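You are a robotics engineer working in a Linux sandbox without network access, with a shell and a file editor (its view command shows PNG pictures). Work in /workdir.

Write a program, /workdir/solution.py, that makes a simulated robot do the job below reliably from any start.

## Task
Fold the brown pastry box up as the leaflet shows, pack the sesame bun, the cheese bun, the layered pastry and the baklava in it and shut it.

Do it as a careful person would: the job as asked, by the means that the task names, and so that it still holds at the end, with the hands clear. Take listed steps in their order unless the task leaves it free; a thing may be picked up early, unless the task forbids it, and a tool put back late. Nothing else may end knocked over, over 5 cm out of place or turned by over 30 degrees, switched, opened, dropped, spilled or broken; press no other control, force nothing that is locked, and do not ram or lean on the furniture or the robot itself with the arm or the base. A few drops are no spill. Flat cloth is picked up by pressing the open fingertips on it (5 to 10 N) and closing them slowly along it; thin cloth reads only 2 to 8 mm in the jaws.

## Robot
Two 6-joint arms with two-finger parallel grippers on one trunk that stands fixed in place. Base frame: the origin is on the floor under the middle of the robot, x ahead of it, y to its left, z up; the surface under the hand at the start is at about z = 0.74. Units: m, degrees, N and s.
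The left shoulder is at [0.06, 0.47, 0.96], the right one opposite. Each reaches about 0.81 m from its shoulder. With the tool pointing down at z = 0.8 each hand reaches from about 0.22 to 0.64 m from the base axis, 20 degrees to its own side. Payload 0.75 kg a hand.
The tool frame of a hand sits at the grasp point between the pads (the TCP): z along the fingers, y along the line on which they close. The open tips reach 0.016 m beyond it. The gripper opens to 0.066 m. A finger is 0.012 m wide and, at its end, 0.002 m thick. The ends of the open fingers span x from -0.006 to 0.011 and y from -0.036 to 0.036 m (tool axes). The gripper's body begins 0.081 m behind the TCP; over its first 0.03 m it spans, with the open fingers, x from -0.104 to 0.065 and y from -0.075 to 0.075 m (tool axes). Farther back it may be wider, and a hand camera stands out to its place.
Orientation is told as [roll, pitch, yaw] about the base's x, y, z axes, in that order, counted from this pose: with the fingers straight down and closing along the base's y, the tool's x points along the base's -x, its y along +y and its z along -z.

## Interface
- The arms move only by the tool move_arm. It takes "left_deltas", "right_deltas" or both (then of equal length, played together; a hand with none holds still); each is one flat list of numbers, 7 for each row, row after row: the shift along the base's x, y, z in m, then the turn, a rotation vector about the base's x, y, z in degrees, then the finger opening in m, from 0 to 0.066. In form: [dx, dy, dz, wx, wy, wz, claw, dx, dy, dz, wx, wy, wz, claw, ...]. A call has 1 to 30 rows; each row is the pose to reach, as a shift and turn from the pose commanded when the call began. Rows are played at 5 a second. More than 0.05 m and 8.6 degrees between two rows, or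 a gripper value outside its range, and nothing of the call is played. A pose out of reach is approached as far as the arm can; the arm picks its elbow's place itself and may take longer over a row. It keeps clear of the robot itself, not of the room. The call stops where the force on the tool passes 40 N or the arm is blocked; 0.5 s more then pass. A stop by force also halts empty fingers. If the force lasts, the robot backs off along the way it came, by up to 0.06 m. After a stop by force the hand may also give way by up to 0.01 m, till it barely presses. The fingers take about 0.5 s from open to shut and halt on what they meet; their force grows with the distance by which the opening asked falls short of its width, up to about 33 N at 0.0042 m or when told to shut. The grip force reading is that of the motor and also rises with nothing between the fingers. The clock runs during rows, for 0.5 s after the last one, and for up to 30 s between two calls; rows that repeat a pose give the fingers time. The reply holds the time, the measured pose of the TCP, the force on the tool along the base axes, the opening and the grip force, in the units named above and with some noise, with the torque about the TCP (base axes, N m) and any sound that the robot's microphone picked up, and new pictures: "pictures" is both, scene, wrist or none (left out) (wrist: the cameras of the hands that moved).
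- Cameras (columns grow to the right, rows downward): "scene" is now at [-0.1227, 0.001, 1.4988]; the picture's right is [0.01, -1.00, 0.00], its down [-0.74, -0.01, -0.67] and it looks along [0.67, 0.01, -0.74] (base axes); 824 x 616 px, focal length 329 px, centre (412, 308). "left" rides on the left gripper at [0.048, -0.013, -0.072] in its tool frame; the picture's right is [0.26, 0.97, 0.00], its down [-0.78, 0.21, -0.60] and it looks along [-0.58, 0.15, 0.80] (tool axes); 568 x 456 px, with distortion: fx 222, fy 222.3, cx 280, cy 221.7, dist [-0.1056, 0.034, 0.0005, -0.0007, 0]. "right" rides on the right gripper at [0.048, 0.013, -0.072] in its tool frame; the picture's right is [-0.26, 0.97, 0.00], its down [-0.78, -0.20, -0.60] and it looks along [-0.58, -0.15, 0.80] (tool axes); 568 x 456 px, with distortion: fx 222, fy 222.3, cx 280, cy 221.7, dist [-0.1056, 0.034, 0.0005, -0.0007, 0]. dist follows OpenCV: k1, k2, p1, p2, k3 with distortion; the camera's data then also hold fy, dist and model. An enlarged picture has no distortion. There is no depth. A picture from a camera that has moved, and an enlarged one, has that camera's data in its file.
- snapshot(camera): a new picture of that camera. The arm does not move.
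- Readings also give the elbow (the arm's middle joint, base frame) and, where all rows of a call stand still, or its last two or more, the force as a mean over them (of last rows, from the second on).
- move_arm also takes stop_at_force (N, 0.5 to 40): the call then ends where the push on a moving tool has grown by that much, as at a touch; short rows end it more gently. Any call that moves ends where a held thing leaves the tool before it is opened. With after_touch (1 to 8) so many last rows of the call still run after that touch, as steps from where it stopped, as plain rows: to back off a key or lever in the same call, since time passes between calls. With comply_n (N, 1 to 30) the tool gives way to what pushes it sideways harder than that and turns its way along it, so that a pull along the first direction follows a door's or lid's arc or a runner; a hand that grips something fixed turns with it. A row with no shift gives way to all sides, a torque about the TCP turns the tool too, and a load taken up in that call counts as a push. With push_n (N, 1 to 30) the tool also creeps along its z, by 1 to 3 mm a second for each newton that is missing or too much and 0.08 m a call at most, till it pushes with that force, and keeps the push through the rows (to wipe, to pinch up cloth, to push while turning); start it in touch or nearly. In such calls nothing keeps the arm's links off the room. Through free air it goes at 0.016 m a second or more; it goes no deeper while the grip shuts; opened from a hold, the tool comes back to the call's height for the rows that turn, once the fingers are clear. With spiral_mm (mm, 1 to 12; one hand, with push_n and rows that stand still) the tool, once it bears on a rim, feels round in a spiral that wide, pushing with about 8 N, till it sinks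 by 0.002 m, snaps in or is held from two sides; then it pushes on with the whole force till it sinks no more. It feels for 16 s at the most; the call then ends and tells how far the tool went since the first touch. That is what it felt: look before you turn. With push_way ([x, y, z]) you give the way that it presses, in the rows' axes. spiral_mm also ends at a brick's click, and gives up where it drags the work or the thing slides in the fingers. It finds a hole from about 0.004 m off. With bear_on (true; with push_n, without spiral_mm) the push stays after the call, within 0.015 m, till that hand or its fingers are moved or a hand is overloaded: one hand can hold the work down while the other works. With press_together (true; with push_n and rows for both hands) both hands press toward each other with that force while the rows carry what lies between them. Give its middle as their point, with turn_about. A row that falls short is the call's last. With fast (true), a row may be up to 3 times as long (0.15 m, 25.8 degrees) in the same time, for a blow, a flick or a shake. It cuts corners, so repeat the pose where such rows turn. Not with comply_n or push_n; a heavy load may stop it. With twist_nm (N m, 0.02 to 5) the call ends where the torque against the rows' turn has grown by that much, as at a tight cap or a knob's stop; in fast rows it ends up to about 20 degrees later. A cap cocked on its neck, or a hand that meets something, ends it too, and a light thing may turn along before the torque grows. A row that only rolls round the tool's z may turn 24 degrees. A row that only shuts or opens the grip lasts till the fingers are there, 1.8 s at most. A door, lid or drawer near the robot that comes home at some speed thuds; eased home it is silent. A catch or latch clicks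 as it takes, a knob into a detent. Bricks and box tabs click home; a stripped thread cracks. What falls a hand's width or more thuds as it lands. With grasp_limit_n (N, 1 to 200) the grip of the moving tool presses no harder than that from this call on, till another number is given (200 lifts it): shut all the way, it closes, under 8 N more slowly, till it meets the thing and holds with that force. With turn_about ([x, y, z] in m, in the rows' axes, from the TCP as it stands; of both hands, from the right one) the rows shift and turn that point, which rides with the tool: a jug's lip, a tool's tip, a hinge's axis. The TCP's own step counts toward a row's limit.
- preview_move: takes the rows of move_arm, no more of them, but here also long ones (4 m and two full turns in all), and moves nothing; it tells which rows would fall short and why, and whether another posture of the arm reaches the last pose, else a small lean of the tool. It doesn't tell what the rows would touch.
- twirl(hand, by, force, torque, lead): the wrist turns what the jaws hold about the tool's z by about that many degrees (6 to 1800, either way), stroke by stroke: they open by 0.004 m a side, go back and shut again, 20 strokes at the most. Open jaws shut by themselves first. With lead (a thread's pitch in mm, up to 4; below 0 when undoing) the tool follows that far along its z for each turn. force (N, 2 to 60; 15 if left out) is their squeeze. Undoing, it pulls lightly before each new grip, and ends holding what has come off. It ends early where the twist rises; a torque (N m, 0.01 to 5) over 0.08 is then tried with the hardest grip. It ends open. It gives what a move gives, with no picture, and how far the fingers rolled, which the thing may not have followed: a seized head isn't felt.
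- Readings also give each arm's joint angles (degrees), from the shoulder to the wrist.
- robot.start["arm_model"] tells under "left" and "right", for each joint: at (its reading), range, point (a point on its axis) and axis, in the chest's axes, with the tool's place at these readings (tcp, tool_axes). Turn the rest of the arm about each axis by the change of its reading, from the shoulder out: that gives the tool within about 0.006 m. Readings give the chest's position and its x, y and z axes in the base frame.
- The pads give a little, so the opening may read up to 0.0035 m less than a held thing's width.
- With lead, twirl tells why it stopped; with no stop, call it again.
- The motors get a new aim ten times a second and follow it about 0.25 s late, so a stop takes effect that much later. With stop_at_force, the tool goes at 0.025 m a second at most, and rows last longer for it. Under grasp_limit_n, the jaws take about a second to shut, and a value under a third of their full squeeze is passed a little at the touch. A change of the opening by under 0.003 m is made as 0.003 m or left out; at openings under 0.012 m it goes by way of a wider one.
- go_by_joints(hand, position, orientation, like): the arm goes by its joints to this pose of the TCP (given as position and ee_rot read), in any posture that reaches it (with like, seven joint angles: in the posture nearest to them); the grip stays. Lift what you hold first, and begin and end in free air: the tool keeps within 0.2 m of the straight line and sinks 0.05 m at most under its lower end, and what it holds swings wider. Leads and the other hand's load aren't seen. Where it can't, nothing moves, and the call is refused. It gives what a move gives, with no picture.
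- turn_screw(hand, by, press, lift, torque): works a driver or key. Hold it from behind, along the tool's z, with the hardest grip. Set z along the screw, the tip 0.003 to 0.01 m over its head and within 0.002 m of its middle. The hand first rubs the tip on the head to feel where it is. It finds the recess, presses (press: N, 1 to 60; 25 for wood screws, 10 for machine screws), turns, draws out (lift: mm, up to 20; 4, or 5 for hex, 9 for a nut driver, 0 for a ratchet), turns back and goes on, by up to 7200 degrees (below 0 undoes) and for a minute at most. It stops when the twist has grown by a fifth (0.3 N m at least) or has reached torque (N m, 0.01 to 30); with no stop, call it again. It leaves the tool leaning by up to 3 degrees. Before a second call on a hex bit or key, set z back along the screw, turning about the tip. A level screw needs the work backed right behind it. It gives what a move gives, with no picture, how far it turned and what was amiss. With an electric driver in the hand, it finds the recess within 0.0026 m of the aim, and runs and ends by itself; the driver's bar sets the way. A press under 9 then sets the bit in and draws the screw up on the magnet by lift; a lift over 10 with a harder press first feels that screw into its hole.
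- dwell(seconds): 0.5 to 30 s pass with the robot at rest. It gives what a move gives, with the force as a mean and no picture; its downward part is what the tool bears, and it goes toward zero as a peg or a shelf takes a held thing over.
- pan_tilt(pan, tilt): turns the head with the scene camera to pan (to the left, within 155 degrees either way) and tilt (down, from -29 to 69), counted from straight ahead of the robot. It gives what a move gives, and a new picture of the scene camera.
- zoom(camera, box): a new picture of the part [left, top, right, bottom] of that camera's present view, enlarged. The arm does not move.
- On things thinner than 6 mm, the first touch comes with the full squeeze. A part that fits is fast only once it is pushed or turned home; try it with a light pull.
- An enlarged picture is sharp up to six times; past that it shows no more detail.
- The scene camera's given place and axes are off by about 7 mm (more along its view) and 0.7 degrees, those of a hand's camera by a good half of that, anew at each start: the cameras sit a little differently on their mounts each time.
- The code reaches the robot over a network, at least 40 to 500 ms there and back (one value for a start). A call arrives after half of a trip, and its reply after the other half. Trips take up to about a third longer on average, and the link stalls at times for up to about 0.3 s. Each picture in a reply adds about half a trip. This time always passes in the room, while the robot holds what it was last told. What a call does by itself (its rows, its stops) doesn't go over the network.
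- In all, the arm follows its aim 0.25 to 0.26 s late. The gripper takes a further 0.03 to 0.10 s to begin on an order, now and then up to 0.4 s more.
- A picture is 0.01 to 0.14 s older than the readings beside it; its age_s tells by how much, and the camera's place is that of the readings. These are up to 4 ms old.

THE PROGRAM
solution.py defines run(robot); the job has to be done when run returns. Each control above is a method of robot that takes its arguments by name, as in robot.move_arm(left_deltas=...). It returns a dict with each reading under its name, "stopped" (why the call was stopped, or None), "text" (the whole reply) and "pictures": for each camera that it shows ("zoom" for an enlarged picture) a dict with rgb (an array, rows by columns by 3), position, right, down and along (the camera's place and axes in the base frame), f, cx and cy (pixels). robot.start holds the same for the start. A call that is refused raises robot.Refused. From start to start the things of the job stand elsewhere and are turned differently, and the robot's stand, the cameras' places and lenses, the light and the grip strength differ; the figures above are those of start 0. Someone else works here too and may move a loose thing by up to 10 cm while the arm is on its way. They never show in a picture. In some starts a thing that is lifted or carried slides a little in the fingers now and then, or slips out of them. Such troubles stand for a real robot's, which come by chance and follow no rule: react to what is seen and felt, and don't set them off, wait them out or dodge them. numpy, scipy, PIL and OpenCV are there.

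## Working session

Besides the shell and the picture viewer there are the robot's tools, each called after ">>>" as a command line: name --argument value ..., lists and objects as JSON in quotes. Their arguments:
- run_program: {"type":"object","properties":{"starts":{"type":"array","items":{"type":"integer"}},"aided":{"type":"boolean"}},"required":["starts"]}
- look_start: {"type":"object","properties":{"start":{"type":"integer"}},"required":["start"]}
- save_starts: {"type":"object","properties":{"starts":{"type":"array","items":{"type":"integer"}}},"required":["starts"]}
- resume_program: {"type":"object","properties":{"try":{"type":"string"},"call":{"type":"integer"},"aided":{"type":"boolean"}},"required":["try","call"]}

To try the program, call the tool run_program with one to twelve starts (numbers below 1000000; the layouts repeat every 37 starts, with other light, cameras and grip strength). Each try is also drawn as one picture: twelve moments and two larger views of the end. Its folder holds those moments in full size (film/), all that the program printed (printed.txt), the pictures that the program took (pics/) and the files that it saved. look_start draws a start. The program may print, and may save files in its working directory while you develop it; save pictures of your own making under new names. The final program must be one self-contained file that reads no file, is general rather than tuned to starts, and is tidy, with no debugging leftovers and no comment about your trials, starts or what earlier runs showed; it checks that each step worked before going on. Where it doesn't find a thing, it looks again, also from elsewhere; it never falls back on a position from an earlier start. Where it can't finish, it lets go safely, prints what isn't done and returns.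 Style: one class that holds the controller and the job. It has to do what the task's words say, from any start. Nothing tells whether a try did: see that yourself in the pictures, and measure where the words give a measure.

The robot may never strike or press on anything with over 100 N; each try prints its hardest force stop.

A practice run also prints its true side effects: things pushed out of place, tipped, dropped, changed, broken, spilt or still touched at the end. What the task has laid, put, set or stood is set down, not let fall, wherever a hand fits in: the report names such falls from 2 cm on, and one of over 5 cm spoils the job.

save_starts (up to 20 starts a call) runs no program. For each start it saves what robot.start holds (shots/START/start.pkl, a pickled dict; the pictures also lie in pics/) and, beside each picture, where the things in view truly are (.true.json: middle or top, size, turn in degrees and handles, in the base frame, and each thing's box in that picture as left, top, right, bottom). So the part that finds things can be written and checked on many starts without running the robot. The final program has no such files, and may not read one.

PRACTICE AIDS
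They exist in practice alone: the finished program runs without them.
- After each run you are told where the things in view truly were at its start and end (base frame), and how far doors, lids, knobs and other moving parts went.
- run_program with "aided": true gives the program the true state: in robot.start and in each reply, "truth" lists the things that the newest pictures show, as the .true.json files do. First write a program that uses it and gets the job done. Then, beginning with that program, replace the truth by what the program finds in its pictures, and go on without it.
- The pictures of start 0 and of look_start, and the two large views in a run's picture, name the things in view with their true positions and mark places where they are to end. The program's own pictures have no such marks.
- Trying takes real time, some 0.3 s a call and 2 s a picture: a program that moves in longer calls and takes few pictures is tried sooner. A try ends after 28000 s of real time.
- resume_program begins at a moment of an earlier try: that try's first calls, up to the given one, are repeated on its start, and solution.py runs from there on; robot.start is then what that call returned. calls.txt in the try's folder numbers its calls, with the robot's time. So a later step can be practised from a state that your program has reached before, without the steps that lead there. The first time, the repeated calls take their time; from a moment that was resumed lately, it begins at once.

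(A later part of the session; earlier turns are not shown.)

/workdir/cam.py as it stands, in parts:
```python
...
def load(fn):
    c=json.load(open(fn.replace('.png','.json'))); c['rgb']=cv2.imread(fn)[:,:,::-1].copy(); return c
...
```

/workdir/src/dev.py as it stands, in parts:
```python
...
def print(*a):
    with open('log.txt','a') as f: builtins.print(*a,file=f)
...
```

```bash
cd /workdir && cat src/c_job.py; cat src/dev.py; cat mk2.py; cat ex/c7.py; cat ex/c5.py; cat ex/c4.py; cat lg.sh
```

```text
    # ------------------------------------------------------------ holding and dragging

    def hover(self, hand, p, R, gap, finger=0, height=0.1):
        """Brings the tip to p from above."""
        if self.hands[hand].p[2] < TABLE + height - 0.005:
            self.lift(hand, height=height)
        self.steer_finger(hand, finger)
        self.travel({hand: dict(p=vec(p[0], p[1], max(p[2], TABLE + height)), R=R, gap=gap)})
        self.move({hand: dict(p=p)}, hold=1)
        self.settle(hand)

    def press_down(self, hand, x, y, R, force, gap=0.0, height=CARD):
        """Sets the fingertips on the card and leaves them pressing."""
        self.steer_finger(hand, 0)
        spot = self.at(x, y, height + self.tip_clearance(hand, R))
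        self.hover(hand, spot + 0.014 * Z, R, gap)
        self.move({hand: [dict(p=spot), dict(push=-force / 2 * Z), dict(push=-force * Z)]}, step=0.005)

    def drag(self, goal, spots, force=9):
        """Slides the box to a pose under a fingertip of each hand."""
        shift, twist = goal[:3, 3] - self.box[:3, 3], turn_between(goal[:3, :3], self.box[:3, :3])
        count = 2 + int((np.linalg.norm(shift) + np.radians(abs(twist[2])) * 0.2) / 0.022)
        poses = [rigid(turn(twist * share) @ self.box[:3, :3], self.box[:3, 3] + shift * share)
                 for share in np.linspace(0, 1.15, count + 1)]
        paths = {}
        for hand, (x, y) in spots.items():
            track = np.array([apply(pose, vec(x, y, CARD)) for pose in poses])
            R = self.reaching(hand, track, 45 if hand == LEFT else 20, (0, -12 * MIRROR[hand]))
            self.press_down(hand, x, y, R, force)
            track[:, 2] = self.hands[hand].p[2]
            paths[hand] = [dict(p=b, push=force * (0.45 * unit(b - a) - Z)) for a, b in zip(track, track[1:])]
            paths[hand].append(dict(push=-force * Z))
        self.move(paths, step=0.03)
        self.box = poses[round(count / 1.15)]
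        self.park(*spots)

    def slide(self, goal, force=10):
        """Slides the box to a pose under the two fingertips that press on it."""
        state, start = self.hands[LEFT], self.box
        shift, twist = goal[:3, 3] - start[:3, 3], turn_between(goal[:3, :3], start[:3, :3])
        count, path, last = 2 + int(max(np.linalg.norm(shift) / 0.02, abs(twist[2]) / 6)), [], state.p
        for share in np.linspace(0, 1.1, count + 1)[1:]:
            motion = rigid(turn(twist * share) @ start[:3, :3], start[:3, 3] + shift * share) @ np.linalg.inv(start)
            p = apply(motion, state.p)
            path.append(dict(p=p, R=motion[:3, :3] @ state.R, push=force * (0.45 * unit(p - last) - Z)))
            last = p
        self.move({LEFT: path + [dict(push=-force * Z)]})
        self.box = goal

    # ------------------------------------------------------------ folding

    def pry(self, hand, hinge, out, length, R, force):
        """Pushes one open finger against the edge of a flat panel and lifts the edge by friction."""
        finger = int(np.sign(R[:, 1] @ self.way(*out)))
        self.steer_finger(hand, finger)
        inward = -self.way(*out)
        edge = self.at(*(hinge + out * length)) + self.tip_clearance(hand, R) * Z
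        self.hover(hand, edge - inward * 0.01 + 0.014 * Z, R, FULL_GAP, finger, height=0.075)
        holder = OTHER[hand]
        holding = self.hands[holder].push
        self.move({hand: [dict(p=edge - inward * 0.01), dict(push=-5 * Z), dict(p=edge),
                          dict(push=inward * force / 2 - 5 * Z), dict(push=inward * force - 4 * Z)],
                   holder: [{}, {}, {}, dict(push=holding - inward * force / 4), dict(push=holding - inward * force / 2)]},
                  step=0.005)
        start = self.tip(hand)
        arc = [dict(p=start, push=force * inward)]
        for angle in range(5, 41, 5):
            c, s = cos_sin(angle)
            ease = np.interp(angle, (20, 40), (force, 6))
            arc.append(dict(p=start + length * ((1 - c) * inward + s * Z), push=ease * inward))
        self.move({hand: arc, holder: [{}] * 6 + [dict(push=holding)]}, hold=1)
        if self.miss(hand) @ inward < 0.009:
            return True
        self.move({hand: [dict(push=NONE), dict(p=edge - inward * 0.012 + 0.05 * Z)]})
        self.lift(hand, height=0.075)
        return False

    def sweep(self, hand, hinge, out, radius, angles, gaps=None, force=2.0, **options):
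        """Leads a fingertip round a crease, behind the panel that it pushes over."""
        path = []
        for k, angle in enumerate(angles):
            c, s = cos_sin(angle)
            along, normal = c * out + s * Z, c * Z - s * out
            path.append(dict(p=self.at(*(hinge + along * radius + (Z - normal) * CARD / 2)), push=force * self.way(*normal)))
            if gaps is not None:
                path[-1]["gap"] = np.interp(angle, *gaps)
        self.move({hand: path}, **options)

    def raise_side(self, e, y, top=136):
        hinge, out = vec(e * SIDE_X, y, 0), e * X
        for force in ((16, 18, 18, 18) if e > 0 else (9, 12, 15, 15)):
            if self.pry(LEFT, hinge, out, 0.0535, self.leaning(e * 8, 0, 90), force):
                break
            self.look([SIDE[e]], hands=[LEFT], scene=False, reaches=(12, 8, 5, 3, 3))
        else:
            raise Setback("the side could not be lifted")
        self.sweep(LEFT, hinge, out, 0.044, np.linspace(52, top, 11), ((50, 110), (FULL_GAP, 0.03)), hold=18, pictures="wrist")
        self.truth('held')
        self.sweep(LEFT, hinge, out, 0.046, (120, 105, 90, 75), force=0)
        self.lift(LEFT)
        self.folds[SIDE[e]] = 0.58 * top

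    def on_panel(self, panel, folds, point, along, normal):
        """Tip and tool for jaws that straddle a panel at a point, all given in the flat blank."""
        T = panel_poses(self.box, folds)[panel]
        return dict(p=apply(T, point), R=T[:3, :3] @ tool_axes(along, normal))

    def fork_on_ear(self, e, f, angle, side=86):
        """Jaws that straddle an ear from above; the hand's camera swings round the far side."""
        folds = self.folds.copy()
        folds[EAR[e, f]], folds[SIDE[e]] = angle, side
        c, s = cos_sin(np.interp(angle, (60, 100), (24, 0)) if f < 0 else 0)
        return self.on_panel(EAR[e, f], folds, vec(e * 0.118, f * 0.125, 0), vec(-e * c, f * s, 0), -f * Z)

    def fold_ear(self, e, f, top):
        start = max(self.folds[EAR[e, f]], 15)
        grip = self.fork_on_ear(e, f, start)
        spot = self.fork_on_ear(e, f, self.folds[EAR[e, f]], self.folds[SIDE[e]])["p"]
        self.hover(LEFT, spot + 0.04 * Z, grip["R"], 0.045)
        self.move({LEFT: [dict(p=spot), dict(p=grip["p"], gap=0.0)]}, step=0.015, hold=4, grasp_limit_n=12)
        self.move({LEFT: [self.fork_on_ear(e, f, angle) for angle in np.linspace(start, top, 19)[1:]]}, twist=8.2, hold=14)
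        back = [self.fork_on_ear(e, f, angle) for angle in np.linspace(top, 0.56 * top, 10)[1:]]
        self.move({LEFT: back + [dict(gap=0.02), {}, dict(p=back[-1]["p"] + 0.07 * Z)]}, twist=8.2)
        self.folds[EAR[e, f]] = 0.56 * top

    def rolled(self, outward, sideways):
        """Tool that closes across the front wall, leaning out from the wall and along it."""
        return self.box[:3, :3] @ turn(outward * X) @ turn(sideways * Y) @ self.leaning(0, 0, 0, False)

    def raise_front(self):
        self.hover(RIGHT, self.at(0, -0.2135, 0.015), self.rolled(8, 0), FULL_GAP, -1, height=0.075)
        holding = self.hands[LEFT].push
        self.move({RIGHT: [dict(p=self.at(0, -0.2135, 0.001)), dict(push=-5 * Z), dict(p=self.at(0, -0.2035, 0.001)),
                           dict(push=self.way(0, 4, -5)), dict(push=self.way(0, 8, -4))],
                   LEFT: [{}, {}, {}, dict(push=holding - self.way(0, 2)), dict(push=holding - self.way(0, 4))]}, step=0.005)
        y0 = self.in_box(self.tip(RIGHT))[1]
        path = [dict(p=self.at(0, y0 + y, z), R=self.rolled(lean, 0), push=self.way(0, force))
                for y, z, lean, force in ((0, 0.003, 8, 8), (0.001, 0.009, 8, 8), (0.002, 0.015, 8, 7), (0.004, 0.021, 8, 5),
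                                          (0.008, 0.027, 9, 4), (0.016, 0.031, 11, 3), (0.032, 0.031, 16, 2),
                                          (0.053, 0.027, 22, 2), (0.075, 0.024, 28, 2))]
        self.move({RIGHT: path, LEFT: [{}] * 4 + [dict(push=holding)]}, step=0.012)
        self.peek('pried')
        self.sweep(RIGHT, vec(0, -END_Y, 0), -Y, 0.04, np.linspace(45, 100, 7), force=3, hold=15)
        self.peek('held')
        self.sweep(RIGHT, vec(0, -END_Y, 0), -Y, 0.042, (85, 70, 60), force=0)
        self.move({RIGHT: dict(p=self.at(0, -0.175, 0.125))})

    def on_inner_wall(self, front, over, reach):
        """A point of the inner wall's outer face, in the box's frame."""
        folds = np.zeros(PANEL_COUNT)
        folds[[FRONT, TOP, INNER]] = front, over / 2, over / 2
        return apply(panel_poses(np.eye(4), folds)[INNER], vec(0, -0.152 - reach, -CARD / 2))

    def crease_top(self):
        start = self.on_inner_wall(self.folds[FRONT], self.folds[TOP] + self.folds[INNER], 0.044)
        self.hover(RIGHT, self.at(*(start - 0.02 * Y)), self.rolled(25, 0), 0.0, height=0.14)
        for steps in (((55, 15), (57, 35)), ((57, 55),), ((55, 75),), ((50, 95),), ((42, 112),), ((30, 128),), ((20, 145),), ((12, 165),)):
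            self.move({RIGHT: [dict(p=self.at(*self.on_inner_wall(*step, 0.044)) - self.way(0, 0.002)) for step in steps]}, step=0.01)
            self.peek(str(steps[-1]))
        self.move({RIGHT: {}}, hold=10)
        self.move({RIGHT: [dict(p=self.at(*self.on_inner_wall(*step, 0.04))) for step in ((15, 145), (20, 120), (25, 90), (25, 70))]})
        self.lift(RIGHT, height=0.12)

    def roll_pose(self, front, over, lean, reach):
        """One fingertip on the inner wall near its end, the other behind the front wall."""
        p = self.on_inner_wall(front, over, reach)
        gap = min((p[1] + END_Y + CARD / 2) / cos_sin(lean)[0], 0.06)
        return dict(p=self.at(*p), R=self.rolled(lean, np.interp(lean, (0, 30), (-32, 0))), gap=gap)

    def roll_inner_wall(self):
        self.hover(RIGHT, self.at(0, -0.155, 0.035), self.rolled(35, 0), 0.06, -1, height=0.14)
        self.sweep(RIGHT, vec(0, -END_Y, 0), -Y, 0.04, np.linspace(45, 87, 6), force=0)
        self.peek('up')
        self.steer_finger(RIGHT, 1)
        for step in ((89, 75, 33, 0.044), (89, 90, 22, 0.042), (90, 105, 12, 0.04), (90, 120, 5, 0.039), (90, 135, 2, 0.038),
                     (90, 150, 0, 0.037), (90, 165, 0, 0.036), (90, 180, 0, 0.036)):
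            self.move({RIGHT: self.roll_pose(*step)}, step=0.01, twist=6, hold=1, grasp_limit_n=15, pictures="wrist")
            self.peek(str(step))
        self.move({RIGHT: dict(gap=0.006)}, hold=4)
        self.peek('squeezed')
        self.move({RIGHT: dict(gap=0.025, p=self.hands[RIGHT].p + self.way(0, 0.007))}, hold=2)
        self.lift(RIGHT)


# ======================= DEV ONLY
import pickle, base64, builtins, sys, traceback, time
np.set_printoptions(precision=1,suppress=True,linewidth=220)
def print(*a):
    with open('log.txt','a') as f: builtins.print(*a,file=f)
TN={'front wall':FRONT,'wall top':TOP,'inner wall':INNER,'back wall':BACK,'lid':LID,'lid flap':FLAP,'right side':7,'left side':8,'right lid wing':9,'left lid wing':10,'right front ear':11,'right back ear':12,'left front ear':13,'left back ear':14}
SN=['B','fw','top','in','bw','lid','flap','S+','S-','W+','W-','E+f','E+b','E-f','E-b']
class Dev(PastryBoxJob):
    def __init__(s,robot):
        s.n=0; s.T={}; s.quiet=False
        if STATE:
            import zlib; d=pickle.loads(zlib.decompress(base64.b64decode(STATE))); s.__dict__.update(d); s.robot=robot; s.reading={**s.reading,**robot.start}
        else: super().__init__(robot)
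        s.note(robot.start)
    def mark(s,name):
        d={k:v for k,v in s.__dict__.items() if k not in('robot',)}
        d['reading']={k:v for k,v in s.reading.items() if k not in('pictures','truth')}; d['head']={**s.head,'rgb':np.zeros_like(s.head['rgb'])[:,:,:3]}
        import zlib
        open('state_%s.txt'%name,'w').write('%d %s'%(s.n,base64.b64encode(zlib.compress(pickle.dumps(d))).decode())); print('=====',name,'call',s.n,'t',s.reading['t'])
    def note(s,r):
        for t in r.get('truth') or []: s.T[t['name'].replace('brown pastry box ','')]={**t,'n':s.n}
    def call(s,control,**kw):
        s.n+=1; r=super().call(control,**kw); s.note(r)
        snd=[l for l in r['text'].split('\n') if 'sound' in l.lower() or 'click' in l.lower()]
        if snd: print('SOUND',snd)
        if r.get('stopped') or 'short' in r['text']: print('STOPPED',r.get('stopped'),[l for l in r['text'].split('\n') if 'short' in l])
        return r
    def move(s,paths,**kw):
        try: return super().move(paths,**kw)
        finally:
            fr=sys._getframe(1)
            if fr.f_code.co_name=='travel':
                with open('joints.txt','a') as f:
                    for h in paths: f.write(' '.join(map(str,[MIRROR[h],*s.hands[h].q,*s.hands[h].lag,*s.joints(h)]))+'\n')
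            if not s.quiet and s.box is not None and fr.f_code.co_name not in('park','lift','calibrate','travel'): s.show('%s:%d'%(fr.f_code.co_name,fr.f_lineno),paths)
    def show(s,tag,hs=MIRROR):
        for h in hs:
            A=s.box[:3,:3]; print(f'[{s.n}]',tag,h[0],'B',s.in_box(s.tip(h))*1000,'err',s.miss(h)@A*1000,'F',np.array(s.reading[h+'_ft_force'])@A,'g %.1f'%(s.gap(h)*1000),'q',np.round(np.degrees(s.joints(h))).astype(int))
    def truth(s,tag='',fit=None):
        b=s.T.get('brown pastry box',{}); yaw=turn_between(s.box[:3,:3],np.eye(3))[2]
        print('  >',tag,'[%d]'%s.n,'true',b.get('centre'),b.get('yaw'),'tilt',b.get('tilt'),'est-true',(s.box[:2,3]-b['centre'][:2])*1000 if b else s.box[:2,3]*1000,'%.1f'%yaw,'q %.2f'%fit.quality if fit else '',
          ' '.join('%s=%.0f%s%s'%(SN[i],s.T[k]['now'],'' if s.T[k]['n']>=s.n-2 else '?','' if s.T[k]['now']==s.folds[i] else '/%.0f'%s.folds[i]) for k,i in TN.items() if k in s.T and (abs(s.T[k]['now'])>0.9 or abs(s.folds[i])>.9)))
    def resync(s,h):
        p=s.hands[h].sent[0]; super().resync(h)
        if s.hands[h].sent[0] is not p: print('RESYNC',h,(s.hands[h].sent[0]-p)*1e3)
    def true_fold(s,i): return s.T[[k for k in TN if TN[k]==i][0]]['now']
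    def cheat(s):
        for k,i in TN.items():
            if k in s.T: s.folds[i]=s.T[k]['now']
    def look(s,*a,**kw):
        fit=super().look(*a,**kw); s.truth('look:'+sys._getframe(1).f_code.co_name,fit); return fit
    def peek(s,tag=''):
        v=s.box_view(); s.cheat()
        b=s.T.get('brown pastry box',{})
        fit=fit_box([v],s.box,s.folds,(0.02,0.02,1e-4,.01,.01,5),reaches=(30,20,12,8,5,3,3))
        if fit.quality>.5: s.box=flat_pose(*fit.pose[:2,3],turn_between(fit.pose[:3,:3],np.eye(3))[2])
        s.truth(tag,fit)
    def measure_shot(s,view,fit):
        print('shot',view.camera,'q %.2f hits %d'%(fit.quality,fit.hits),None if view.q is None else np.round(np.degrees(view.q))); return PastryBoxJob.measure_shot(view,fit)
    def solve_calibration(s,shots):
        s.sol=None; r=super().solve_calibration(shots); s.sol=(r.cost,np.sqrt(np.diag(np.linalg.inv(r.jac.T@r.jac))),np.linalg.norm(r.fun[30:].reshape(-1,6),axis=1)); return r
    def calibrate(s):
        super().calibrate(); print('cal cost %.1f'%s.sol[0],s.sol[2])
        for h in MIRROR: print(h,np.degrees(s.joint_offset[h]),s.mount[h]*[1e3,1e3,1e3,1,1,1])
        print('scene',s.mount[SCENE]*[1e3,1e3,1e3,1,1,1]); s.truth('cal')
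def run(robot):
    b=Dev(robot)
    try: experiment(b)
    except Exception: print(traceback.format_exc())
import sys,glob
# mk2.py EXP [RUN STAGE]
parts=sorted(glob.glob('src/[a-z]_*.py'))+['src/dev.py','ex/%s.py'%sys.argv[1]]; st='None'
if len(sys.argv)>2:
    d=glob.glob('runs/%s*'%sys.argv[2])[0]; n,b=open('%s/state_%s.txt'%(d,sys.argv[3])).read().split(); st=repr(b); print('resume',d,'call',n)
open('solution.py','w').write(''.join(open(p).read() for p in parts)+'STATE=%s\n'%st)
def experiment(b):
    b.crease_top(); b.peek('creased'); b.mark('creased')
    b.roll_inner_wall(); b.park(LEFT,RIGHT); b.peek('done'); b.mark('back')
def experiment(b):
    b.quiet=True
    b.press_down(RIGHT,0.0,-0.19,b.leaning(0,-30,-90),16,0.05); b.peek()
    for e,f,top in ((1,1,158),(-1,1,158),(1,-1,154),(-1,-1,154)):
        b.fold_ear(e,f,top); b.peek('ear')
    b.park(LEFT,RIGHT); b.peek(); b.quiet=False
    b.press_down(LEFT,0,0.035,b.leaning(0,22,90),16,0.04); b.peek(); b.mark('front')
    for k in range(3):
        b.raise_front(); b.peek('raised')
        if b.folds[FRONT]>45: break
    b.slide(flat_pose(.35,.14,0),12); b.peek('slid')
    b.mark('roll')
    b.roll_inner_wall(); b.park(LEFT,RIGHT); b.peek('done'); b.mark('back')
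SP={RIGHT:(0,-0.18),LEFT:(0,0.2)}
def experiment(b):
    b.drag(flat_pose(0.41,0.18,3),SP); b.peek()
    b.press_down(RIGHT,0.03,-0.075,b.reaching(RIGHT,[b.at(0.03,-0.075)],0,(-5,-35)),22)
    b.raise_side(-1,0.01); b.park(LEFT,RIGHT); b.peek('near')
    b.drag(flat_pose(0.36,0.17,0),SP); b.peek()
    b.press_down(RIGHT,-0.0,-0.04,b.reaching(RIGHT,[b.at(0.0,-0.04)],0,(0,-35)),22)
    b.raise_side(1,0.0); b.park(LEFT); b.peek('far')
    b.lift(RIGHT); b.mark('ears')
    b.press_down(RIGHT,0.0,-0.19,b.leaning(-5,-40,0),20); b.peek()
    for e,f,top in ((1,1,155),(-1,1,155),(1,-1,145),(-1,-1,145)):
        b.fold_ear(e,f,top); b.park(LEFT); b.peek('ear')
    b.park(RIGHT); b.peek(); b.mark('front')
#!/bin/bash
d=$(ls -d /workdir/runs/* | tail -1); echo $d; cut -c1-${2:-170} $d/log.txt | grep -Ev "${1:-touch}"
```

```bash
cd /workdir && ls runs | tail -12; ls runs/038_start7 runs/038_start7/film runs/038_start7/pics | head -60; ls start0/pics; cat hm.py; cat t8.py; cat runs/038_start7/printed.txt | head -60
```

```text
027_start7
028_start7
029_start7
030_start7
031_start7
032_start7
033_start7
034_start7
035_start7
036_start7
037_start7
038_start7
runs/038_start7:
calls.txt
film
film.png
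joints.txt
log.txt
pics
printed.txt
solution.py
state_back.txt
state_creased.txt

runs/038_start7/film:
00_230s.png
01_243s.png
02_258s.png
03_273s.png
04_293s.png
05_315s.png
06_333s.png
07_352s.png
08_372s.png
09_392s.png
10_413s.png
11_434s.png

runs/038_start7/pics:
194_zoom.json
194_zoom.png
199_zoom.json
199_zoom.png
201_zoom.json
201_zoom.png
203_zoom.json
203_zoom.png
205_zoom.json
205_zoom.png
207_zoom.json
207_zoom.png
209_zoom.json
209_zoom.png
211_zoom.json
211_zoom.png
214_zoom.json
214_zoom.png
218_zoom.json
218_zoom.png
223_zoom.json
223_zoom.png
224_right.json
224_right.png
225_zoom.json
225_zoom.png
226_right.json
226_right.png
227_zoom.json
227_zoom.png
228_right.json
228_right.png
229_zoom.json
000_left.json
000_left.png
000_right.json
000_right.png
000_scene.json
000_scene.png
# dev: offline hand model + clearance checks
import glob,numpy as np
from scipy.spatial import cKDTree
exec(''.join(open(p).read() for p in sorted(glob.glob('src/[a-z]_*.py'))))
np.set_printoptions(precision=1,suppress=True,linewidth=200)
def blk(x,y,z,h=0.006):
    g=np.stack(np.meshgrid(*[np.linspace(a,b,max(2,int((b-a)/h)+1)) for a,b in (x,y,z)],indexing='ij'),-1)
    m=np.ones(g.shape[:3],bool); m[1:-1,1:-1,1:-1]=False; return g[m]
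BODY=np.vstack([blk((-.033,.033),(-.075,.075),(-.125,-.097)),blk((-.035,.035),(-.035,.035),(-.24,-.125)),blk((-.104,-.06),(-.023,.023),(-.16,-.105)),blk((-.06,-.03),(-.02,.02),(-.175,-.15)),blk((.04,.065),(-.022,.022),(-.11,-.088))])
def fingers(gap):
    out=[]
    for d in np.arange(0,.097,.004):
        w=min(.005+d*.3,.028); t=min(.002+d*.42,.024)
        for s in (1,-1):
            out+= [(x,s*(gap/2+y),-d) for x in np.linspace(-w,w,2+int(w/.003)) for y in (0,t)]
    return np.array(out)
def cloud(p,R,gap,finger=0,body=False):
    pts=BODY if body else np.vstack([BODY,fingers(gap)])
    return p+(pts-[0,finger*gap/2,0])@R.T
def dist(a,b): return cKDTree(a).query(b)[0].min()
def job(x=.36,y=.17,yaw=0):
    b=PastryBoxJob.__new__(PastryBoxJob); b.box=flat_pose(x,y,yaw); b.folds=np.zeros(15); b.joint_offset={h:np.zeros(6) for h in MIRROR}
    b.hands={h:SimpleNamespace(finger=0) for h in MIRROR}; return b
def card(b,folds=None,only=None):
    P=panel_poses(b.box,b.folds if folds is None else folds); g=np.stack(np.meshgrid(np.arange(-.14,.14,.003),np.arange(-.21,.37,.003)),-1).reshape(-1,2); l=panel_at(g)
    return np.vstack([apply(P[i],np.c_[g[l==i],np.zeros((l==i).sum())]) for i in (only or range(15))])
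def qq(b,h,p,R,gap=0):
    q=b.posture(h,p,R,gap); return None if q is None else np.round(np.degrees(q)).astype(int)
from hm import *
b=job(.35,.14); b.folds[[7,8]]=75; b.folds[11:]=87
print(dist(card(b,only=[12,14,7,8]),cloud(b.at(0,.035,.004),b.leaning(0,22,90),.04)))
b.hands[RIGHT].finger=-1
print([qq(b,RIGHT,b.at(0,-.093,z),b.rolled(l,np.interp(l,(0,30),(-32,0))),g) for l,g,z in ((48,0,.04),(52,.056,.04),(35,.054,.04),(18,.051,.04),(3,.046,.038),(0,.036,.027),(0,.008,.018))])
```

View /workdir/start0/pics/000_scene.png

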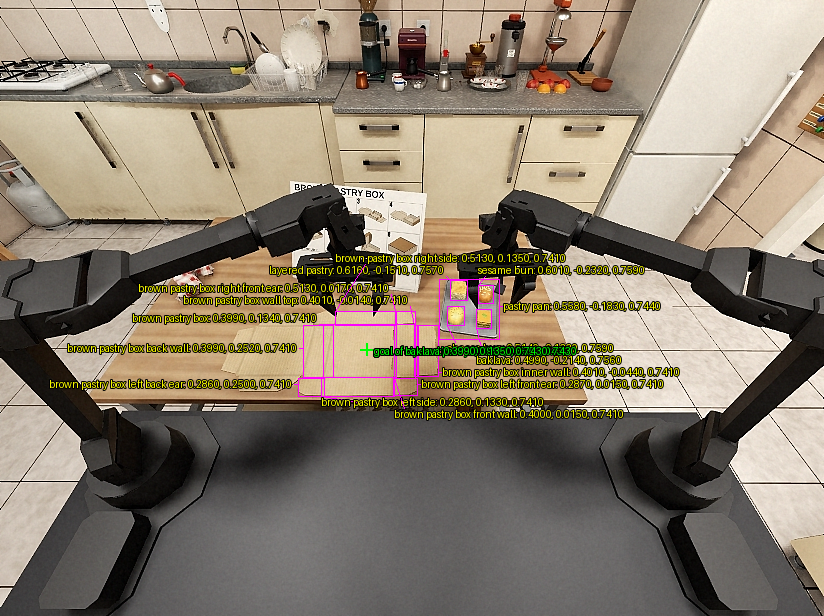

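```bash
cd /workdir && ./lg.sh '^shot|hover|press_down|drag' 190 | sed 's/est-true.* q / q /' | head -70; python3 -c "
import json
d=json.load(open('shots/7/pics/000_scene.true.json'))
for t in (d if isinstance(d,list) else d['things']): print(t)
" | cut -c1-420; ls pics | head -30
```

```text
/workdir/runs/038_start7
[156] crease_top:892 r B [   1.1 -125.5   98.2] err [ 1.1 -1.1  1. ] F [-3.2 -6.1  0.8] g 0.0 q [55 36 82 17 42 42]
  > (57, 35) [157] true [0.351, 0.139, 0.741] 0.0 tilt 0  q 0.87 fw=68 top=7 in=5 S+=74 S-=73 E+f=87 E+b=88 E-f=88 E-b=87
[158] crease_top:892 r B [   0.9 -110.    95.4] err [ 0.9 -2.   0.6] F [-3.2 -6.4  0.5] g 0.0 q [56 38 78 16 44 44]
  > (57, 55) [159] true [0.351, 0.139, 0.741] 0.0 tilt 0  q 0.85 fw=76 top=7 in=5 S+=74 S-=73 E+f=87 E+b=88 E-f=88 E-b=87
[160] crease_top:892 r B [  2.  -98.1  88.4] err [ 2.  -1.6  1.3] F [-3.4 -7.3  0.3] g 0.0 q [57 41 74 15 44 45]
  > (55, 75) [161] true [0.351, 0.139, 0.741] 0.0 tilt 0  q 0.85 fw=83 top=7 in=5 S+=74 S-=73 E+f=87 E+b=88 E-f=88 E-b=87
[162] crease_top:892 r B [  2.2 -92.9  78. ] err [ 2.2 -1.5  2. ] F [-2.4 -5.9  1.9] g 0.0 q [57 42 74 16 43 45]
  > (50, 95) [163] true [0.351, 0.139, 0.741] 0.0 tilt 0  q 0.85 fw=88 top=7 in=5 S+=74 S-=73 E+f=89 E+b=88 E-f=89 E-b=87
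[164] crease_top:892 r B [  1.1 -93.6  66.3] err [ 1.1 -0.6  1.2] F [1.  0.2 2.6] g 0.0 q [57 43 75 16 41 44]
  > (42, 112) [165] true [0.351, 0.139, 0.741] 0.0 tilt 0  q 0.86 fw=90 top=7 in=5 S+=74 S-=73 E+f=90 E+b=88 E-f=90 E-b=87
[166] crease_top:892 r B [  0.5 -92.3  62.4] err [0.5 6.3 9. ] F [1.3 1.7 9.4] g 0.0 q [57 43 76 18 40 42]
  > (30, 128) [167] true [0.351, 0.139, 0.741] 0.0 tilt 0  q 0.84 fw=91 top=7 in=5 S+=74 S-=73 E+f=93 E+b=88 E-f=92 E-b=87
[168] crease_top:892 r B [  0.4 -89.2  62. ] err [ 0.4 11.7 22.1] F [-2.1 -1.  14.9] g 0.0 q [57 43 76 19 38 41]
  > (20, 145) [169] true [0.351, 0.139, 0.741] 0.0 tilt 0  q 0.86 fw=94 top=7 in=5 S+=74 S-=73 E+f=106 E+b=88 E-f=105 E-b=87
[170] crease_top:892 r B [  1.  -84.3  57.6] err [ 1.  16.6 33.8] F [-4.6 -2.3 22.4] g 0.0 q [57 44 76 20 36 40]
  > (12, 165) [171] true [0.351, 0.139, 0.741] 0.0 tilt 0  q 0.89 fw=100 top=1 in=5 S+=72 S-=70 E+f=136 E+b=88 E-f=129 E-b=87
[172] crease_top:894 r B [  1.  -83.4  57.3] err [ 1.1 17.7 33.5] F [-4.  -2.7 19.5] g 0.0 q [57 44 76 20 36 40]
[173] crease_top:895 r B [  -8.  -133.3   67.6] err [-8.   8.  -2.8] F [ 4.4 14.7 -9.6] g 0.0 q [55 37 87 21 37 37]
  > creased [175] true [0.347, 0.12, 0.765] -4.0 tilt 15  q 0.38 fw=47 top=24 in=6 bw=15 S+=70 S-=66 E+f=87 E+b=88 E-f=88 E-b=87
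===== creased call 175 t 399.3
[179] sweep:821 r B [   1.8 -100.6   37. ] err [ 1.8 -5.5 -4.3] F [ -4.7 -10.9   0.7] g 60.7 q [56 45 78 32 32 29]
  > up [180] true [0.345, 0.129, 0.741] -3.0 tilt 0  q 0.90 fw=96 top=11 in=5 S+=69 S-=66 E+f=106 E+b=88 E-f=104 E-b=87
[181] roll_inner_wall:911 r B [  4.9 -45.9  77.8] err [4.9 0.1 3.7] F [ 4.8  4.  -2.8] g 56.6 q [57 42 81 28 29 37]
  > (89, 75, 33, 0.044) [182] true [0.345, 0.129, 0.741] -3.0 tilt 0  q 0.88 fw=90 top=10 in=4 S+=69 S-=66 E+f=106 E+b=88 E-f=93 E-b=87
[183] roll_inner_wall:911 r B [  2.3 -46.   63.2] err [ 2.3 -0.7  1.1] F [-2.3 -7.9  2. ] g 50.8 q [63 44 75 -2 36 66]
  > (89, 90, 22, 0.042) [184] true [0.345, 0.129, 0.741] -3.0 tilt 0  q 0.87 fw=91 top=10 in=4 S+=69 S-=66 E+f=106? E+b=88 E-f=94 E-b=87
[185] roll_inner_wall:911 r B [  1.8 -47.   52.7] err [ 1.8 -0.5  2.6] F [-2.  -6.5  2.2] g 48.3 q [ 68  48  68 -23  46  84]
  > (90, 105, 12, 0.04) [186] true [0.345, 0.129, 0.741] -3.0 tilt 0  q 0.90 fw=90 top=10 in=4 S+=69 S-=66 E+f=92 E+b=88 E-f=92 E-b=87
[187] roll_inner_wall:911 r B [  1.9 -51.1  43. ] err [ 1.9 -0.6  3. ] F [-1.  -8.5  2. ] g 43.0 q [ 72  53  62 -33  54  90]
  > (90, 120, 5, 0.039) [188] true [0.346, 0.129, 0.741] -3.0 tilt 0  q 0.86 fw=90 top=9 in=3 S+=69 S-=66 E+f=92 E+b=88 E-f=92 E-b=87
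[189] roll_inner_wall:911 r B [  6.9 -53.9  45. ] err [ 6.9  2.7 13.4] F [-1.4 -9.7  9.8] g 37.3 q [ 72  54  59 -37  58  92]
  > (90, 135, 2, 0.038) [190] true [0.346, 0.129, 0.741] -3.0 tilt 0  q 0.90 fw=93 top=7 in=2 S+=69 S-=66 E+f=98 E+b=88 E-f=97 E-b=87
[191] roll_inner_wall:911 r B [  9.2 -59.   46.6] err [ 9.2  5.4 21.4] F [-0.7 -7.2 13.8] g 29.4 q [ 73  55  59 -40  59  93]
  > (90, 150, 0, 0.037) [192] true [0.346, 0.13, 0.741] -3.0 tilt 0  q 0.90 fw=97 top=4 S+=68 S-=66 E+f=110 E+b=88 E-f=106 E-b=87
[193] roll_inner_wall:911 r B [  9.7 -67.2  47.2] err [ 9.7  6.1 26.1] F [1.6 2.2 8.3] g 20.2 q [ 73  54  61 -40  58  94]
  > (90, 165, 0, 0.036) [194] true [0.346, 0.13, 0.741] -3.0 tilt 0  q 0.92 fw=98 in=-3 S+=67 S-=65 E+f=113 E+b=88 E-f=110 E-b=87
[195] roll_inner_wall:911 r B [ 10.4 -75.4  47.3] err [10.4  7.1 28.8] F [ 1.9  1.  11.8] g 11.3 q [ 73  53  63 -41  57  95]
  > (90, 180, 0, 0.036) [196] true [0.346, 0.13, 0.741] -3.0 tilt 0  q 0.93 fw=99 top=-4 in=-6 S+=66 S-=64 E+f=118 E+b=88 E-f=114 E-b=87
[197] roll_inner_wall:913 r B [ 11.7 -75.2  45.9] err [10.8  7.5 27.4] F [-0.7 -8.4 17.5] g 7.1 q [ 73  54  62 -41  58  95]
  > squeezed [198] true [0.346, 0.13, 0.741] -3.0 tilt 0  q 0.91 fw=105 top=-11 in=-8 S+=64 S-=62 E+f=141 E+b=88 E-f=137 E-b=87
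[199] roll_inner_wall:915 r B [ 12.5 -65.2  48.4] err [10.4 10.2 29.9] F [3.1 4.6 9.9] g 25.3 q [ 73  53  63 -41  57  95]
  > done [203] true [0.347, 0.154, 0.742] -3.0 tilt 0  q 0.37 fw=72 top=3 in=2 S+=64 S-=62 E+f=87 E+b=88 E-f=88 E-b=87
===== back call 203 t 433.3
{'name': 'brown pastry box', 'centre': [0.502, 0.209, 0.741], 'size': [0.173, 0.183, 0.003], 'yaw': 5.0, 'tilt': 0, 'foot_top_z': [0.74, 0.743], 'box': [286, 236, 370, 300]}
{'name': 'sesame bun', 'centre': [0.556, -0.139, 0.759], 'size': [0.051, 0.066, 0.03], 'yaw': 137.0, 'tilt': 0, 'foot_top_z': [0.744, 0.774], 'box': [466, 236, 492, 258]}
{'name': 'brown pastry box inside', 'top': [0.502, 0.211, 0.743], 'size': [0.146, 0.146], 'yaw': 5.0}
{'name': 'cheese bun', 'centre': [0.425, -0.159, 0.759], 'size': [0.051, 0.066, 0.03], 'yaw': 137.0, 'tilt': 0, 'foot_top_z': [0.744, 0.774], 'box': [479, 279, 507, 304]}
{'name': 'layered pastry', 'centre': [0.496, -0.083, 0.757], 'size': [0.046, 0.056, 0.027], 'yaw': 137.0, 'tilt': 0, 'foot_top_z': [0.744, 0.771], 'box': [440, 250, 473, 281]}
{'name': 'baklava', 'centre': [0.484, -0.215, 0.756], 'size': [0.038, 0.048, 0.025], 'yaw': 137.0, 'tilt': 0, 'foot_top_z': [0.744, 0.769], 'box': [501, 256, 530, 283]}
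{'name': 'brown pastry box left front ear', 'centre': [0.401, 0.082, 0.741], 'handles': [[0.414, 0.06, 0.741]], 'moves': 'turns', 'axis': [-1.0, -0.1, 0.0], 'pivot': [0.398, 0.111, 0.741], 'now': -0.0, 'shut_open': [90.0, 0.0], 'box': [368, 293, 397, 313]}
{'name': 'brown pastry box left side', 'centre': [0.39, 0.199, 0.741], 'moves': 'turns', 'axis': [-0.1, 1.0, 0.0], 'pivot': [0.416, 0.201, 0.741], 'now': 0.0, 'shut_open': [90.0, 0.0], 'box': [285, 293, 370, 320]}
{'name': 'brown pastry box front wall', 'centre': [0.514, 0.092, 0.741], 'moves': 'turns', 'axis': [-1.0, -0.1, 0.0], 'pivot': [0.511, 0.118, 0.741], 'now': -0.0, 'shut_open': [90.0, 0.0], 'box': [368, 235, 395, 294]}
{'name': 'brown pastry box wall top', 'centre': [0.517, 0.062, 0.741], 'moves': 'turns', 'axis': [-1.0, -0.1, 0.0], 'pivot': [0.516, 0.065, 0.741], 'now': -0.0, 'shut_open': [90.0, 0.0], 'box': [391, 236, 397, 291]}
{'name': 'brown pastry box inner wall', 'centre': [0.519, 0.033, 0.741], 'handles': [[0.521, 0.015, 0.741]], 'moves': 'turns', 'axis': [-1.0, -0.1, 0.0], 'pivot': [0.517, 0.059, 0.741], 'now': -0.0, 'shut_open': [90.0, 0.0], 'box': [393, 235, 420, 291]}
{'name': 'brown pastry box left back ear', 'centre': [0.379, 0.316, 0.741], 'handles': [[0.387, 0.339, 0.741]], 'moves': 'turns', 'axis': [1.0, 0.1, 0.0], 'pivot': [0.381, 0.286, 0.741], 'now': 0.0, 'shut_open': [90.0, 0.0], 'box': [257, 300, 287, 320]}
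{'name': 'pastry pan', 'centre': [0.49, -0.149, 0.744], 'size': [0.17, 0.22, 0.009], 'yaw': 137.0, 'tilt': 0, 'foot_top_z': [0.74, 0.749], 'box': [427, 229, 544, 319]}
{'name': 'brown pastry box back wall', 'centre': [0.491, 0.327, 0.741], 'moves': 'turns', 'axis': [1.0, 0.1, 0.0], 'pivot': [0.494, 0.301, 0.741], 'now': -0.0, 'shut_open': [90.0, 0.0], 'box': [261, 241, 292, 301]}
{'name': 'brown pastry box right front ear', 'centre': [0.626, 0.103, 0.741], 'handles': [[0.624, 0.08, 0.741]], 'moves': 'turns', 'axis': [-1.0, -0.1, 0.0], 'pivot': [0.624, 0.132, 0.741], 'now': -0.0, 'shut_open': [90.0, 0.0], 'box': [366, 223, 379, 236]}
{'name': 'brown pastry box right side', 'centre': [0.615, 0.22, 0.741], 'moves': 'turns', 'axis': [0.1, -1.0, 0.0], 'pivot': [0.589, 0.218, 0.741], 'now': 0.0, 'shut_open': [90.0, 0.0], 'box': [293, 223, 367, 241]}
```

```bash
cd /workdir && cat runs/032_start7/log.txt | cut -c1-190 | sed 's/est-true.* q / q /' | grep -v 'hover\|press_down' | head -60; cat runs/037_start7/log.txt | cut -c1-190 | sed 's/est-true.* q / q /' | grep -v 'hover\|press_down' | tail -50
```

```text
  >  [95] true [0.361, 0.174, 0.742] 1.0 tilt 0  q 0.88 S+=75 S-=74
STOPPED stopped in row 5 (left hand): the held thing left the tool; the commanded pose is now the measured one []
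  >  [123] true [0.369, 0.175, 0.742] -1.0 tilt 0  q 0.87 S+=75 S-=75 E+f=53 E+b=88 E-f=80 E-b=91
  >  [127] true [0.369, 0.175, 0.741] -1.0 tilt 0  q 0.91 S+=75 S-=75 E+f=53 E+b=88 E-f=80 E-b=91
===== front call 127 t 330.6
[130] pry:768 r B [   1.8 -202.7    2.3] err [1.8 0.8 2. ] F [ -2.  -14.9   2.1] g 66.0 q [57 53 65  2 54 55]
[130] pry:768 l B [-2.2 40.   6.3] err [-2.  -0.2  1.2] F [-2.7  8.  24.6] g 0.0 q [ 29  29 120  45  31  76]
[131] pry:778 r B [  -3.9 -169.4   54.7] err [-5.7 20.3 16.7] F [-3.1 -7.2  0.4] g 66.0 q [59 51 58  2 60 56]
[131] pry:778 l B [-1.4 40.6  6.3] err [-1.2  0.4  1.2] F [-1.   2.7 25.8] g 0.0 q [ 29  29 120  45  31  76]
[132] pry:781 r B [   7.4 -208.7   60.6] err [ 7.4  6.8 10.3] F [ 3.3  6.  -1. ] g 66.0 q [56 46 67  1 58 55]
  > pry failed [134] true [0.371, 0.177, 0.741] 0.0 tilt 0  q 0.91 top=7 in=3 S+=75 S-=75 E+f=53 E+b=88 E-f=80 E-b=91
[137] pry:768 r B [  -0.2 -199.6    3.1] err [-0.2  3.9  2.8] F [ -3.7 -19.1   3.2] g 66.0 q [57 53 64  2 54 54]
[137] pry:768 l B [-2.1 39.5  6.2] err [-1.1  0.7  1.1] F [-1.8  9.7 24.8] g 0.0 q [ 29  29 120  46  31  76]
[138] pry:778 r B [  -7.1 -168.5   51. ] err [-7.  18.1 12.2] F [-4.8 -9.4  0.4] g 66.0 q [59 53 55  2 62 56]
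[138] pry:778 l B [-1.9 40.   6.2] err [-0.8  1.2  1.1] F [-1.5  1.9 23.8] g 0.0 q [ 28  29 120  46  31  76]
[139] pry:781 r B [   5.5 -208.    60.2] err [ 5.5  7.5 10. ] F [ 4.3  7.3 -1.6] g 66.0 q [56 46 66  2 59 53]
  > pry failed [141] true [0.371, 0.177, 0.741] 0.0 tilt 0  q 0.92 fw=6 top=9 in=6 S+=75 S-=75 E+f=53 E+b=88 E-f=80 E-b=91
[144] pry:768 r B [ -10.5 -178.2   10.7] err [-10.5  25.3  10.5] F [-1.9 -7.9  1.2] g 66.0 q [59 54 61  2 54 54]
[144] pry:768 l B [-2.2 39.2  6.2] err [-0.8  1.4  1.1] F [-0.7  9.  23.3] g 0.0 q [ 28  29 120  45  31  76]
[145] pry:778 r B [ -21.5 -144.9   56.6] err [-10.9  20.3  10.2] F [-5.2 -8.6  0. ] g 66.0 q [62 56 47  1 66 58]
[145] pry:778 l B [-2.3 38.9  6.3] err [-0.9  1.   1.2] F [-1.6  2.3 22.9] g 0.0 q [ 29  29 120  45  31  76]
[146] pry:781 r B [   6.2 -208.8   60.5] err [ 6.2  6.7 10.3] F [ 3.4  6.5 -1. ] g 66.0 q [56 47 65  1 59 53]
  > pry failed [148] true [0.371, 0.177, 0.741] 0.0 tilt 0  q 0.85 fw=18 top=10 in=6 S+=63 S-=75 E+f=53 E+b=88 E-f=80 E-b=91
[151] pry:768 r B [ -13.7 -176.3    8.1] err [-13.7  27.2   7.8] F [-0.1 -6.7  0.9] g 66.0 q [59 53 63  3 53 54]
[151] pry:768 l B [-1.6 39.1  6.2] err [-0.9  1.   1.1] F [-1.8  9.4 22. ] g 0.0 q [ 29  29 119  45  31  76]
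[152] pry:778 r B [ -24.9 -141.7   54. ] err [-11.3  21.7  10.2] F [-5.6 -9.9  0.2] g 66.0 q [62 56 47  1 65 59]
[152] pry:778 l B [-1.6 39.   6.2] err [-0.9  0.8  1.1] F [ 0.7  2.4 24. ] g 0.0 q [ 29  29 120  45  31  76]
[153] pry:781 r B [   7.4 -207.7   60.3] err [ 7.4  7.8 10. ] F [ 3.9  6.3 -1.7] g 66.0 q [56 46 65  1 58 53]
  > pry failed [155] true [0.371, 0.177, 0.741] 0.0 tilt 0  q 0.85 fw=20 top=10 in=6 S+=62 S-=75 E+f=53 E+b=88 E-f=80 E-b=91
Traceback (most recent call last):
  File "solution.py", line 931, in run
    try: experiment(b)
         ~~~~~~~~~~^^^
  File "solution.py", line 940, in experiment
    b.raise_front(); b.peek('raised'); b.mark('roll')
    ~~~~~~~~~~~~~^^
  File "solution.py", line 842, in raise_front
    raise Setback("the front wall could not be lifted")
<run_path>.Setback: the front wall could not be lifted

  > ear [123] true [0.362, 0.176, 0.742] 1.0 tilt 0  q 0.87 S+=75 S-=75 E+f=87 E+b=89 E-f=86 E-b=89
  >  [126] true [0.362, 0.176, 0.742] 1.0 tilt 0  q 0.89 S+=75 S-=75 E+f=87 E+b=89 E-f=86 E-b=89
  >  [130] true [0.362, 0.175, 0.741] 1.0 tilt 0  q 0.88 S+=75 S-=75 E+f=87 E+b=88 E-f=86 E-b=87
===== front call 130 t 336.1
[133] raise_front:867 r B [  -1.8 -203.6    2.5] err [-1.8 -0.1  1.5] F [ -2.7 -12.4   7.4] g 66.0 q [57 52 66  2 54 54]
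[133] raise_front:867 l B [-2.3 36.   6. ] err [-1.8  0.1  1.1] F [-3.6  7.7 25.6] g 40.0 q [ 32  28 121  40  28  84]
[134] raise_front:875 r B [  -3.4 -128.    23. ] err [-3.4  0.6 -1. ] F [-1.8 -1.7  2.5] g 66.0 q [57 51 66 20 40 41]
[134] raise_front:875 l B [-0.3 38.5  6.1] err [0.3 2.7 1.3] F [-3.3  5.5 24. ] g 40.0 q [ 31  28 121  40  29  84]
  > pried [135] true [0.365, 0.179, 0.741] 2.0 tilt 0  q 0.89 fw=1 S+=75 S-=75 E+f=87 E+b=88 E-f=86 E-b=87
[136] sweep:821 r B [ -5.1 -82.2  42.6] err [-5.1  3.8  1.5] F [-3.7 -8.5  1.2] g 66.0 q [60 60 45 15 51 50]
  > held [137] true [0.366, 0.179, 0.741] 2.0 tilt 0  q 0.88 fw=1 S+=75 S-=75 E+f=87 E+b=88 E-f=86 E-b=87
[138] sweep:821 r B [   1.4 -114.7   38.7] err [ 1.4 -0.9  1.6] F [ 4.4  8.7 -2.8] g 66.0 q [58 54 57 17 45 45]
[139] raise_front:880 r B [   3.  -176.4  126.8] err [ 3.  -1.4  1.8] F [ 3.4  6.6 -0.7] g 66.0 q [53 36 73 19 48 41]
  > raised [140] true [0.366, 0.179, 0.741] 2.0 tilt 0  q 0.89 fw=1 S+=75 S-=75 E+f=87 E+b=88 E-f=86 E-b=87
[143] raise_front:867 r B [  -1.8 -203.3    2.6] err [-1.8  0.2  1.6] F [ -3.4 -12.9   5.5] g 66.0 q [57 54 63  2 56 52]
[143] raise_front:867 l B [-2.8 35.   5.9] err [0.8 2.3 1. ] F [-2.9  8.8 25.1] g 40.0 q [ 31  28 121  40  29  84]
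[144] raise_front:875 r B [   2.  -132.    23.7] err [ 2.  -3.8 -0.3] F [-1.4 -5.1  1.9] g 66.0 q [56 53 63 19 43 41]
[144] raise_front:875 l B [-2.8 35.1  6. ] err [0.8 2.4 1.1] F [-3.3  5.6 24.4] g 40.0 q [ 31  28 121  40  28  84]
  > pried [145] true [0.366, 0.179, 0.741] 2.0 tilt 0  q 0.85 fw=36 top=12 in=8 S+=75 S-=75 E+f=87 E+b=88 E-f=86 E-b=87
[146] sweep:821 r B [  1.9 -89.3  44.1] err [ 1.9 -3.2  3. ] F [ -3.4 -10.5   3.1] g 66.0 q [59 60 44 15 52 49]
  > held [147] true [0.366, 0.179, 0.741] 2.0 tilt 0  q 0.88 fw=96 top=6 in=5 S+=74 S-=73 E+f=114 E+b=88 E-f=112 E-b=87
[148] sweep:821 r B [   0.4 -114.7   39.5] err [ 0.4 -0.9  2.3] F [ 3.1  5.  -2. ] g 66.0 q [57 54 58 18 46 43]
[149] raise_front:880 r B [   0.5 -175.1  128.3] err [ 0.5 -0.1  3.3] F [ 4.5  5.1 -1.2] g 66.0 q [53 36 73 19 49 39]
  > raised [150] true [0.366, 0.179, 0.741] 2.0 tilt 0  q 0.80 fw=51 top=6 in=5 S+=74 S-=73 E+f=87 E+b=88 E-f=88 E-b=87
[151] slide:781 l B [-20.5  -6.3   5.9] err [3.5 1.2 1. ] F [-1.5  5.5 13.1] g 40.5 q [ 38  29 118  39  27  91]
  > slid [152] true [0.351, 0.139, 0.741] 0.0 tilt 0  q 0.87 fw=50 top=6 in=5 S+=74 S-=73 E+f=87 E+b=88 E-f=88 E-b=87
===== roll call 152 t 375.8
[156] roll_inner_wall:895 r B [  3.2 -80.7  98.8] err [ 3.2 -1.8  2.2] F [-2.2 -7.   1.6] g 59.8 q [54 38 86 34 32 26]
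  > (80, 42, 35) [157] true [0.351, 0.139, 0.741] 0.0 tilt 0  q 0.82 fw=91 top=10 in=8 S+=74 S-=73 E+f=94 E+b=88 E-f=94 E-b=87
[158] roll_inner_wall:895 r B [  5.2 -52.3  80.5] err [ 5.2 -0.9  5.8] F [-4.7 -7.6  4.9] g 49.2 q [56 44 75 26 35 36]
  > (87, 75, 32) [159] true [0.351, 0.139, 0.741] 0.0 tilt 0  q 0.89 fw=99 top=31 in=16 S+=72 S-=71 E+f=129 E+b=88 E-f=125 E-b=87
[160] roll_inner_wall:895 r B [  5.6 -44.5  71.6] err [ 5.6  0.7 10.3] F [-4.3 -9.6  4.8] g 52.0 q [62 46 70  0 38 61]
  > (90, 90, 22) [161] true [0.351, 0.139, 0.741] 0.0 tilt 0  q 0.89 fw=101 top=44 in=16 S+=71 S-=70 E+f=136 E+b=88 E-f=131 E-b=87
[162] roll_inner_wall:895 r B [  5.2 -41.7  68.9] err [ 5.2  3.8 19. ] F [ -5.4 -12.1  11. ] g 48.3 q [ 68  49  63 -22  47  79]
  > (90, 105, 12) [163] true [0.351, 0.139, 0.741] 0.0 tilt 0  q 0.90 fw=103 top=47 in=18 S+=70 S-=70 E+f=141 E+b=88 E-f=144 E-b=87
[164] roll_inner_wall:895 r B [  5.  -39.7  66.9] err [ 5.   9.  27.9] F [ -5.3 -11.4  13.8] g 43.9 q [ 71  53  57 -33  55  86]
  > (90, 120, 5) [165] true [0.351, 0.139, 0.741] 0.0 tilt 0  q 0.87 fw=104 top=48 in=19 S+=70 S-=71 E+f=146 E+b=88 E-f=145 E-b=87
[166] roll_inner_wall:895 r B [  5.  -39.3  66.2] err [ 5.  15.2 36.8] F [-5.1 -7.9 17.3] g 38.0 q [ 73  55  55 -39  57  89]
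  > (90, 135, 2) [167] true [0.351, 0.139, 0.741] 1.0 tilt 0  q 0.89 fw=104 top=49 in=20 S+=71 S-=72 E+f=147 E+b=88 E-f=147 E-b=87
[168] roll_inner_wall:895 r B [  4.7 -40.1  65.4] err [ 4.7 22.3 43.7] F [-2.  -2.2 17.2] g 30.8 q [ 74  56  55 -42  57  90]
  > (90, 150, 0) [169] true [0.351, 0.139, 0.741] 1.0 tilt 0  q 0.88 fw=103 top=49 in=21 S+=71 S-=72 E+f=148 E+b=88 E-f=148 E-b=87
[170] roll_inner_wall:895 r B [  3.6 -46.9  65.2] err [ 3.6 25.1 48.9] F [ 1.5 10.8 13.7] g 21.4 q [ 74  55  57 -42  56  91]
  > (90, 165, 0) [171] true [0.351, 0.138, 0.741] 1.0 tilt 0  q 0.87 fw=102 top=51 in=21 S+=71 S-=72 E+f=148 E+b=88 E-f=148 E-b=87
[172] roll_inner_wall:895 r B [  3.  -55.5  64.3] err [ 3.  27.  50.8] F [-0.4 10.9 13.9] g 10.6 q [ 74  54  59 -43  55  92]
  > (90, 180, 0) [173] true [0.351, 0.138, 0.741] 1.0 tilt 0  q 0.90 fw=102 top=53 in=19 S+=71 S-=72 E+f=148 E+b=88 E-f=147 E-b=87
[174] roll_inner_wall:897 r B [  3.7 -55.7  63.5] err [ 3.7 26.8 50. ] F [-4.9 -5.8 22.8] g 8.7 q [ 74  54  58 -43  55  92]
  > squeezed [175] true [0.351, 0.138, 0.741] 1.0 tilt 0  q 0.87 fw=102 top=55 in=17 S+=73 S-=73 E+f=150 E+b=88 E-f=150 E-b=87
[176] roll_inner_wall:899 r B [  4.3 -51.9  63.8] err [ 4.3 23.5 50.3] F [-1.5  5.5 14.3] g 25.1 q [ 74  53  60 -43  55  92]
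  > done [180] true [0.352, 0.139, 0.741] 1.0 tilt 0  q 0.75 fw=67 top=30 in=9 S+=70 S-=70 E+f=88 E+b=88 E-f=88 E-b=87
===== back call 180 t 411.4
```

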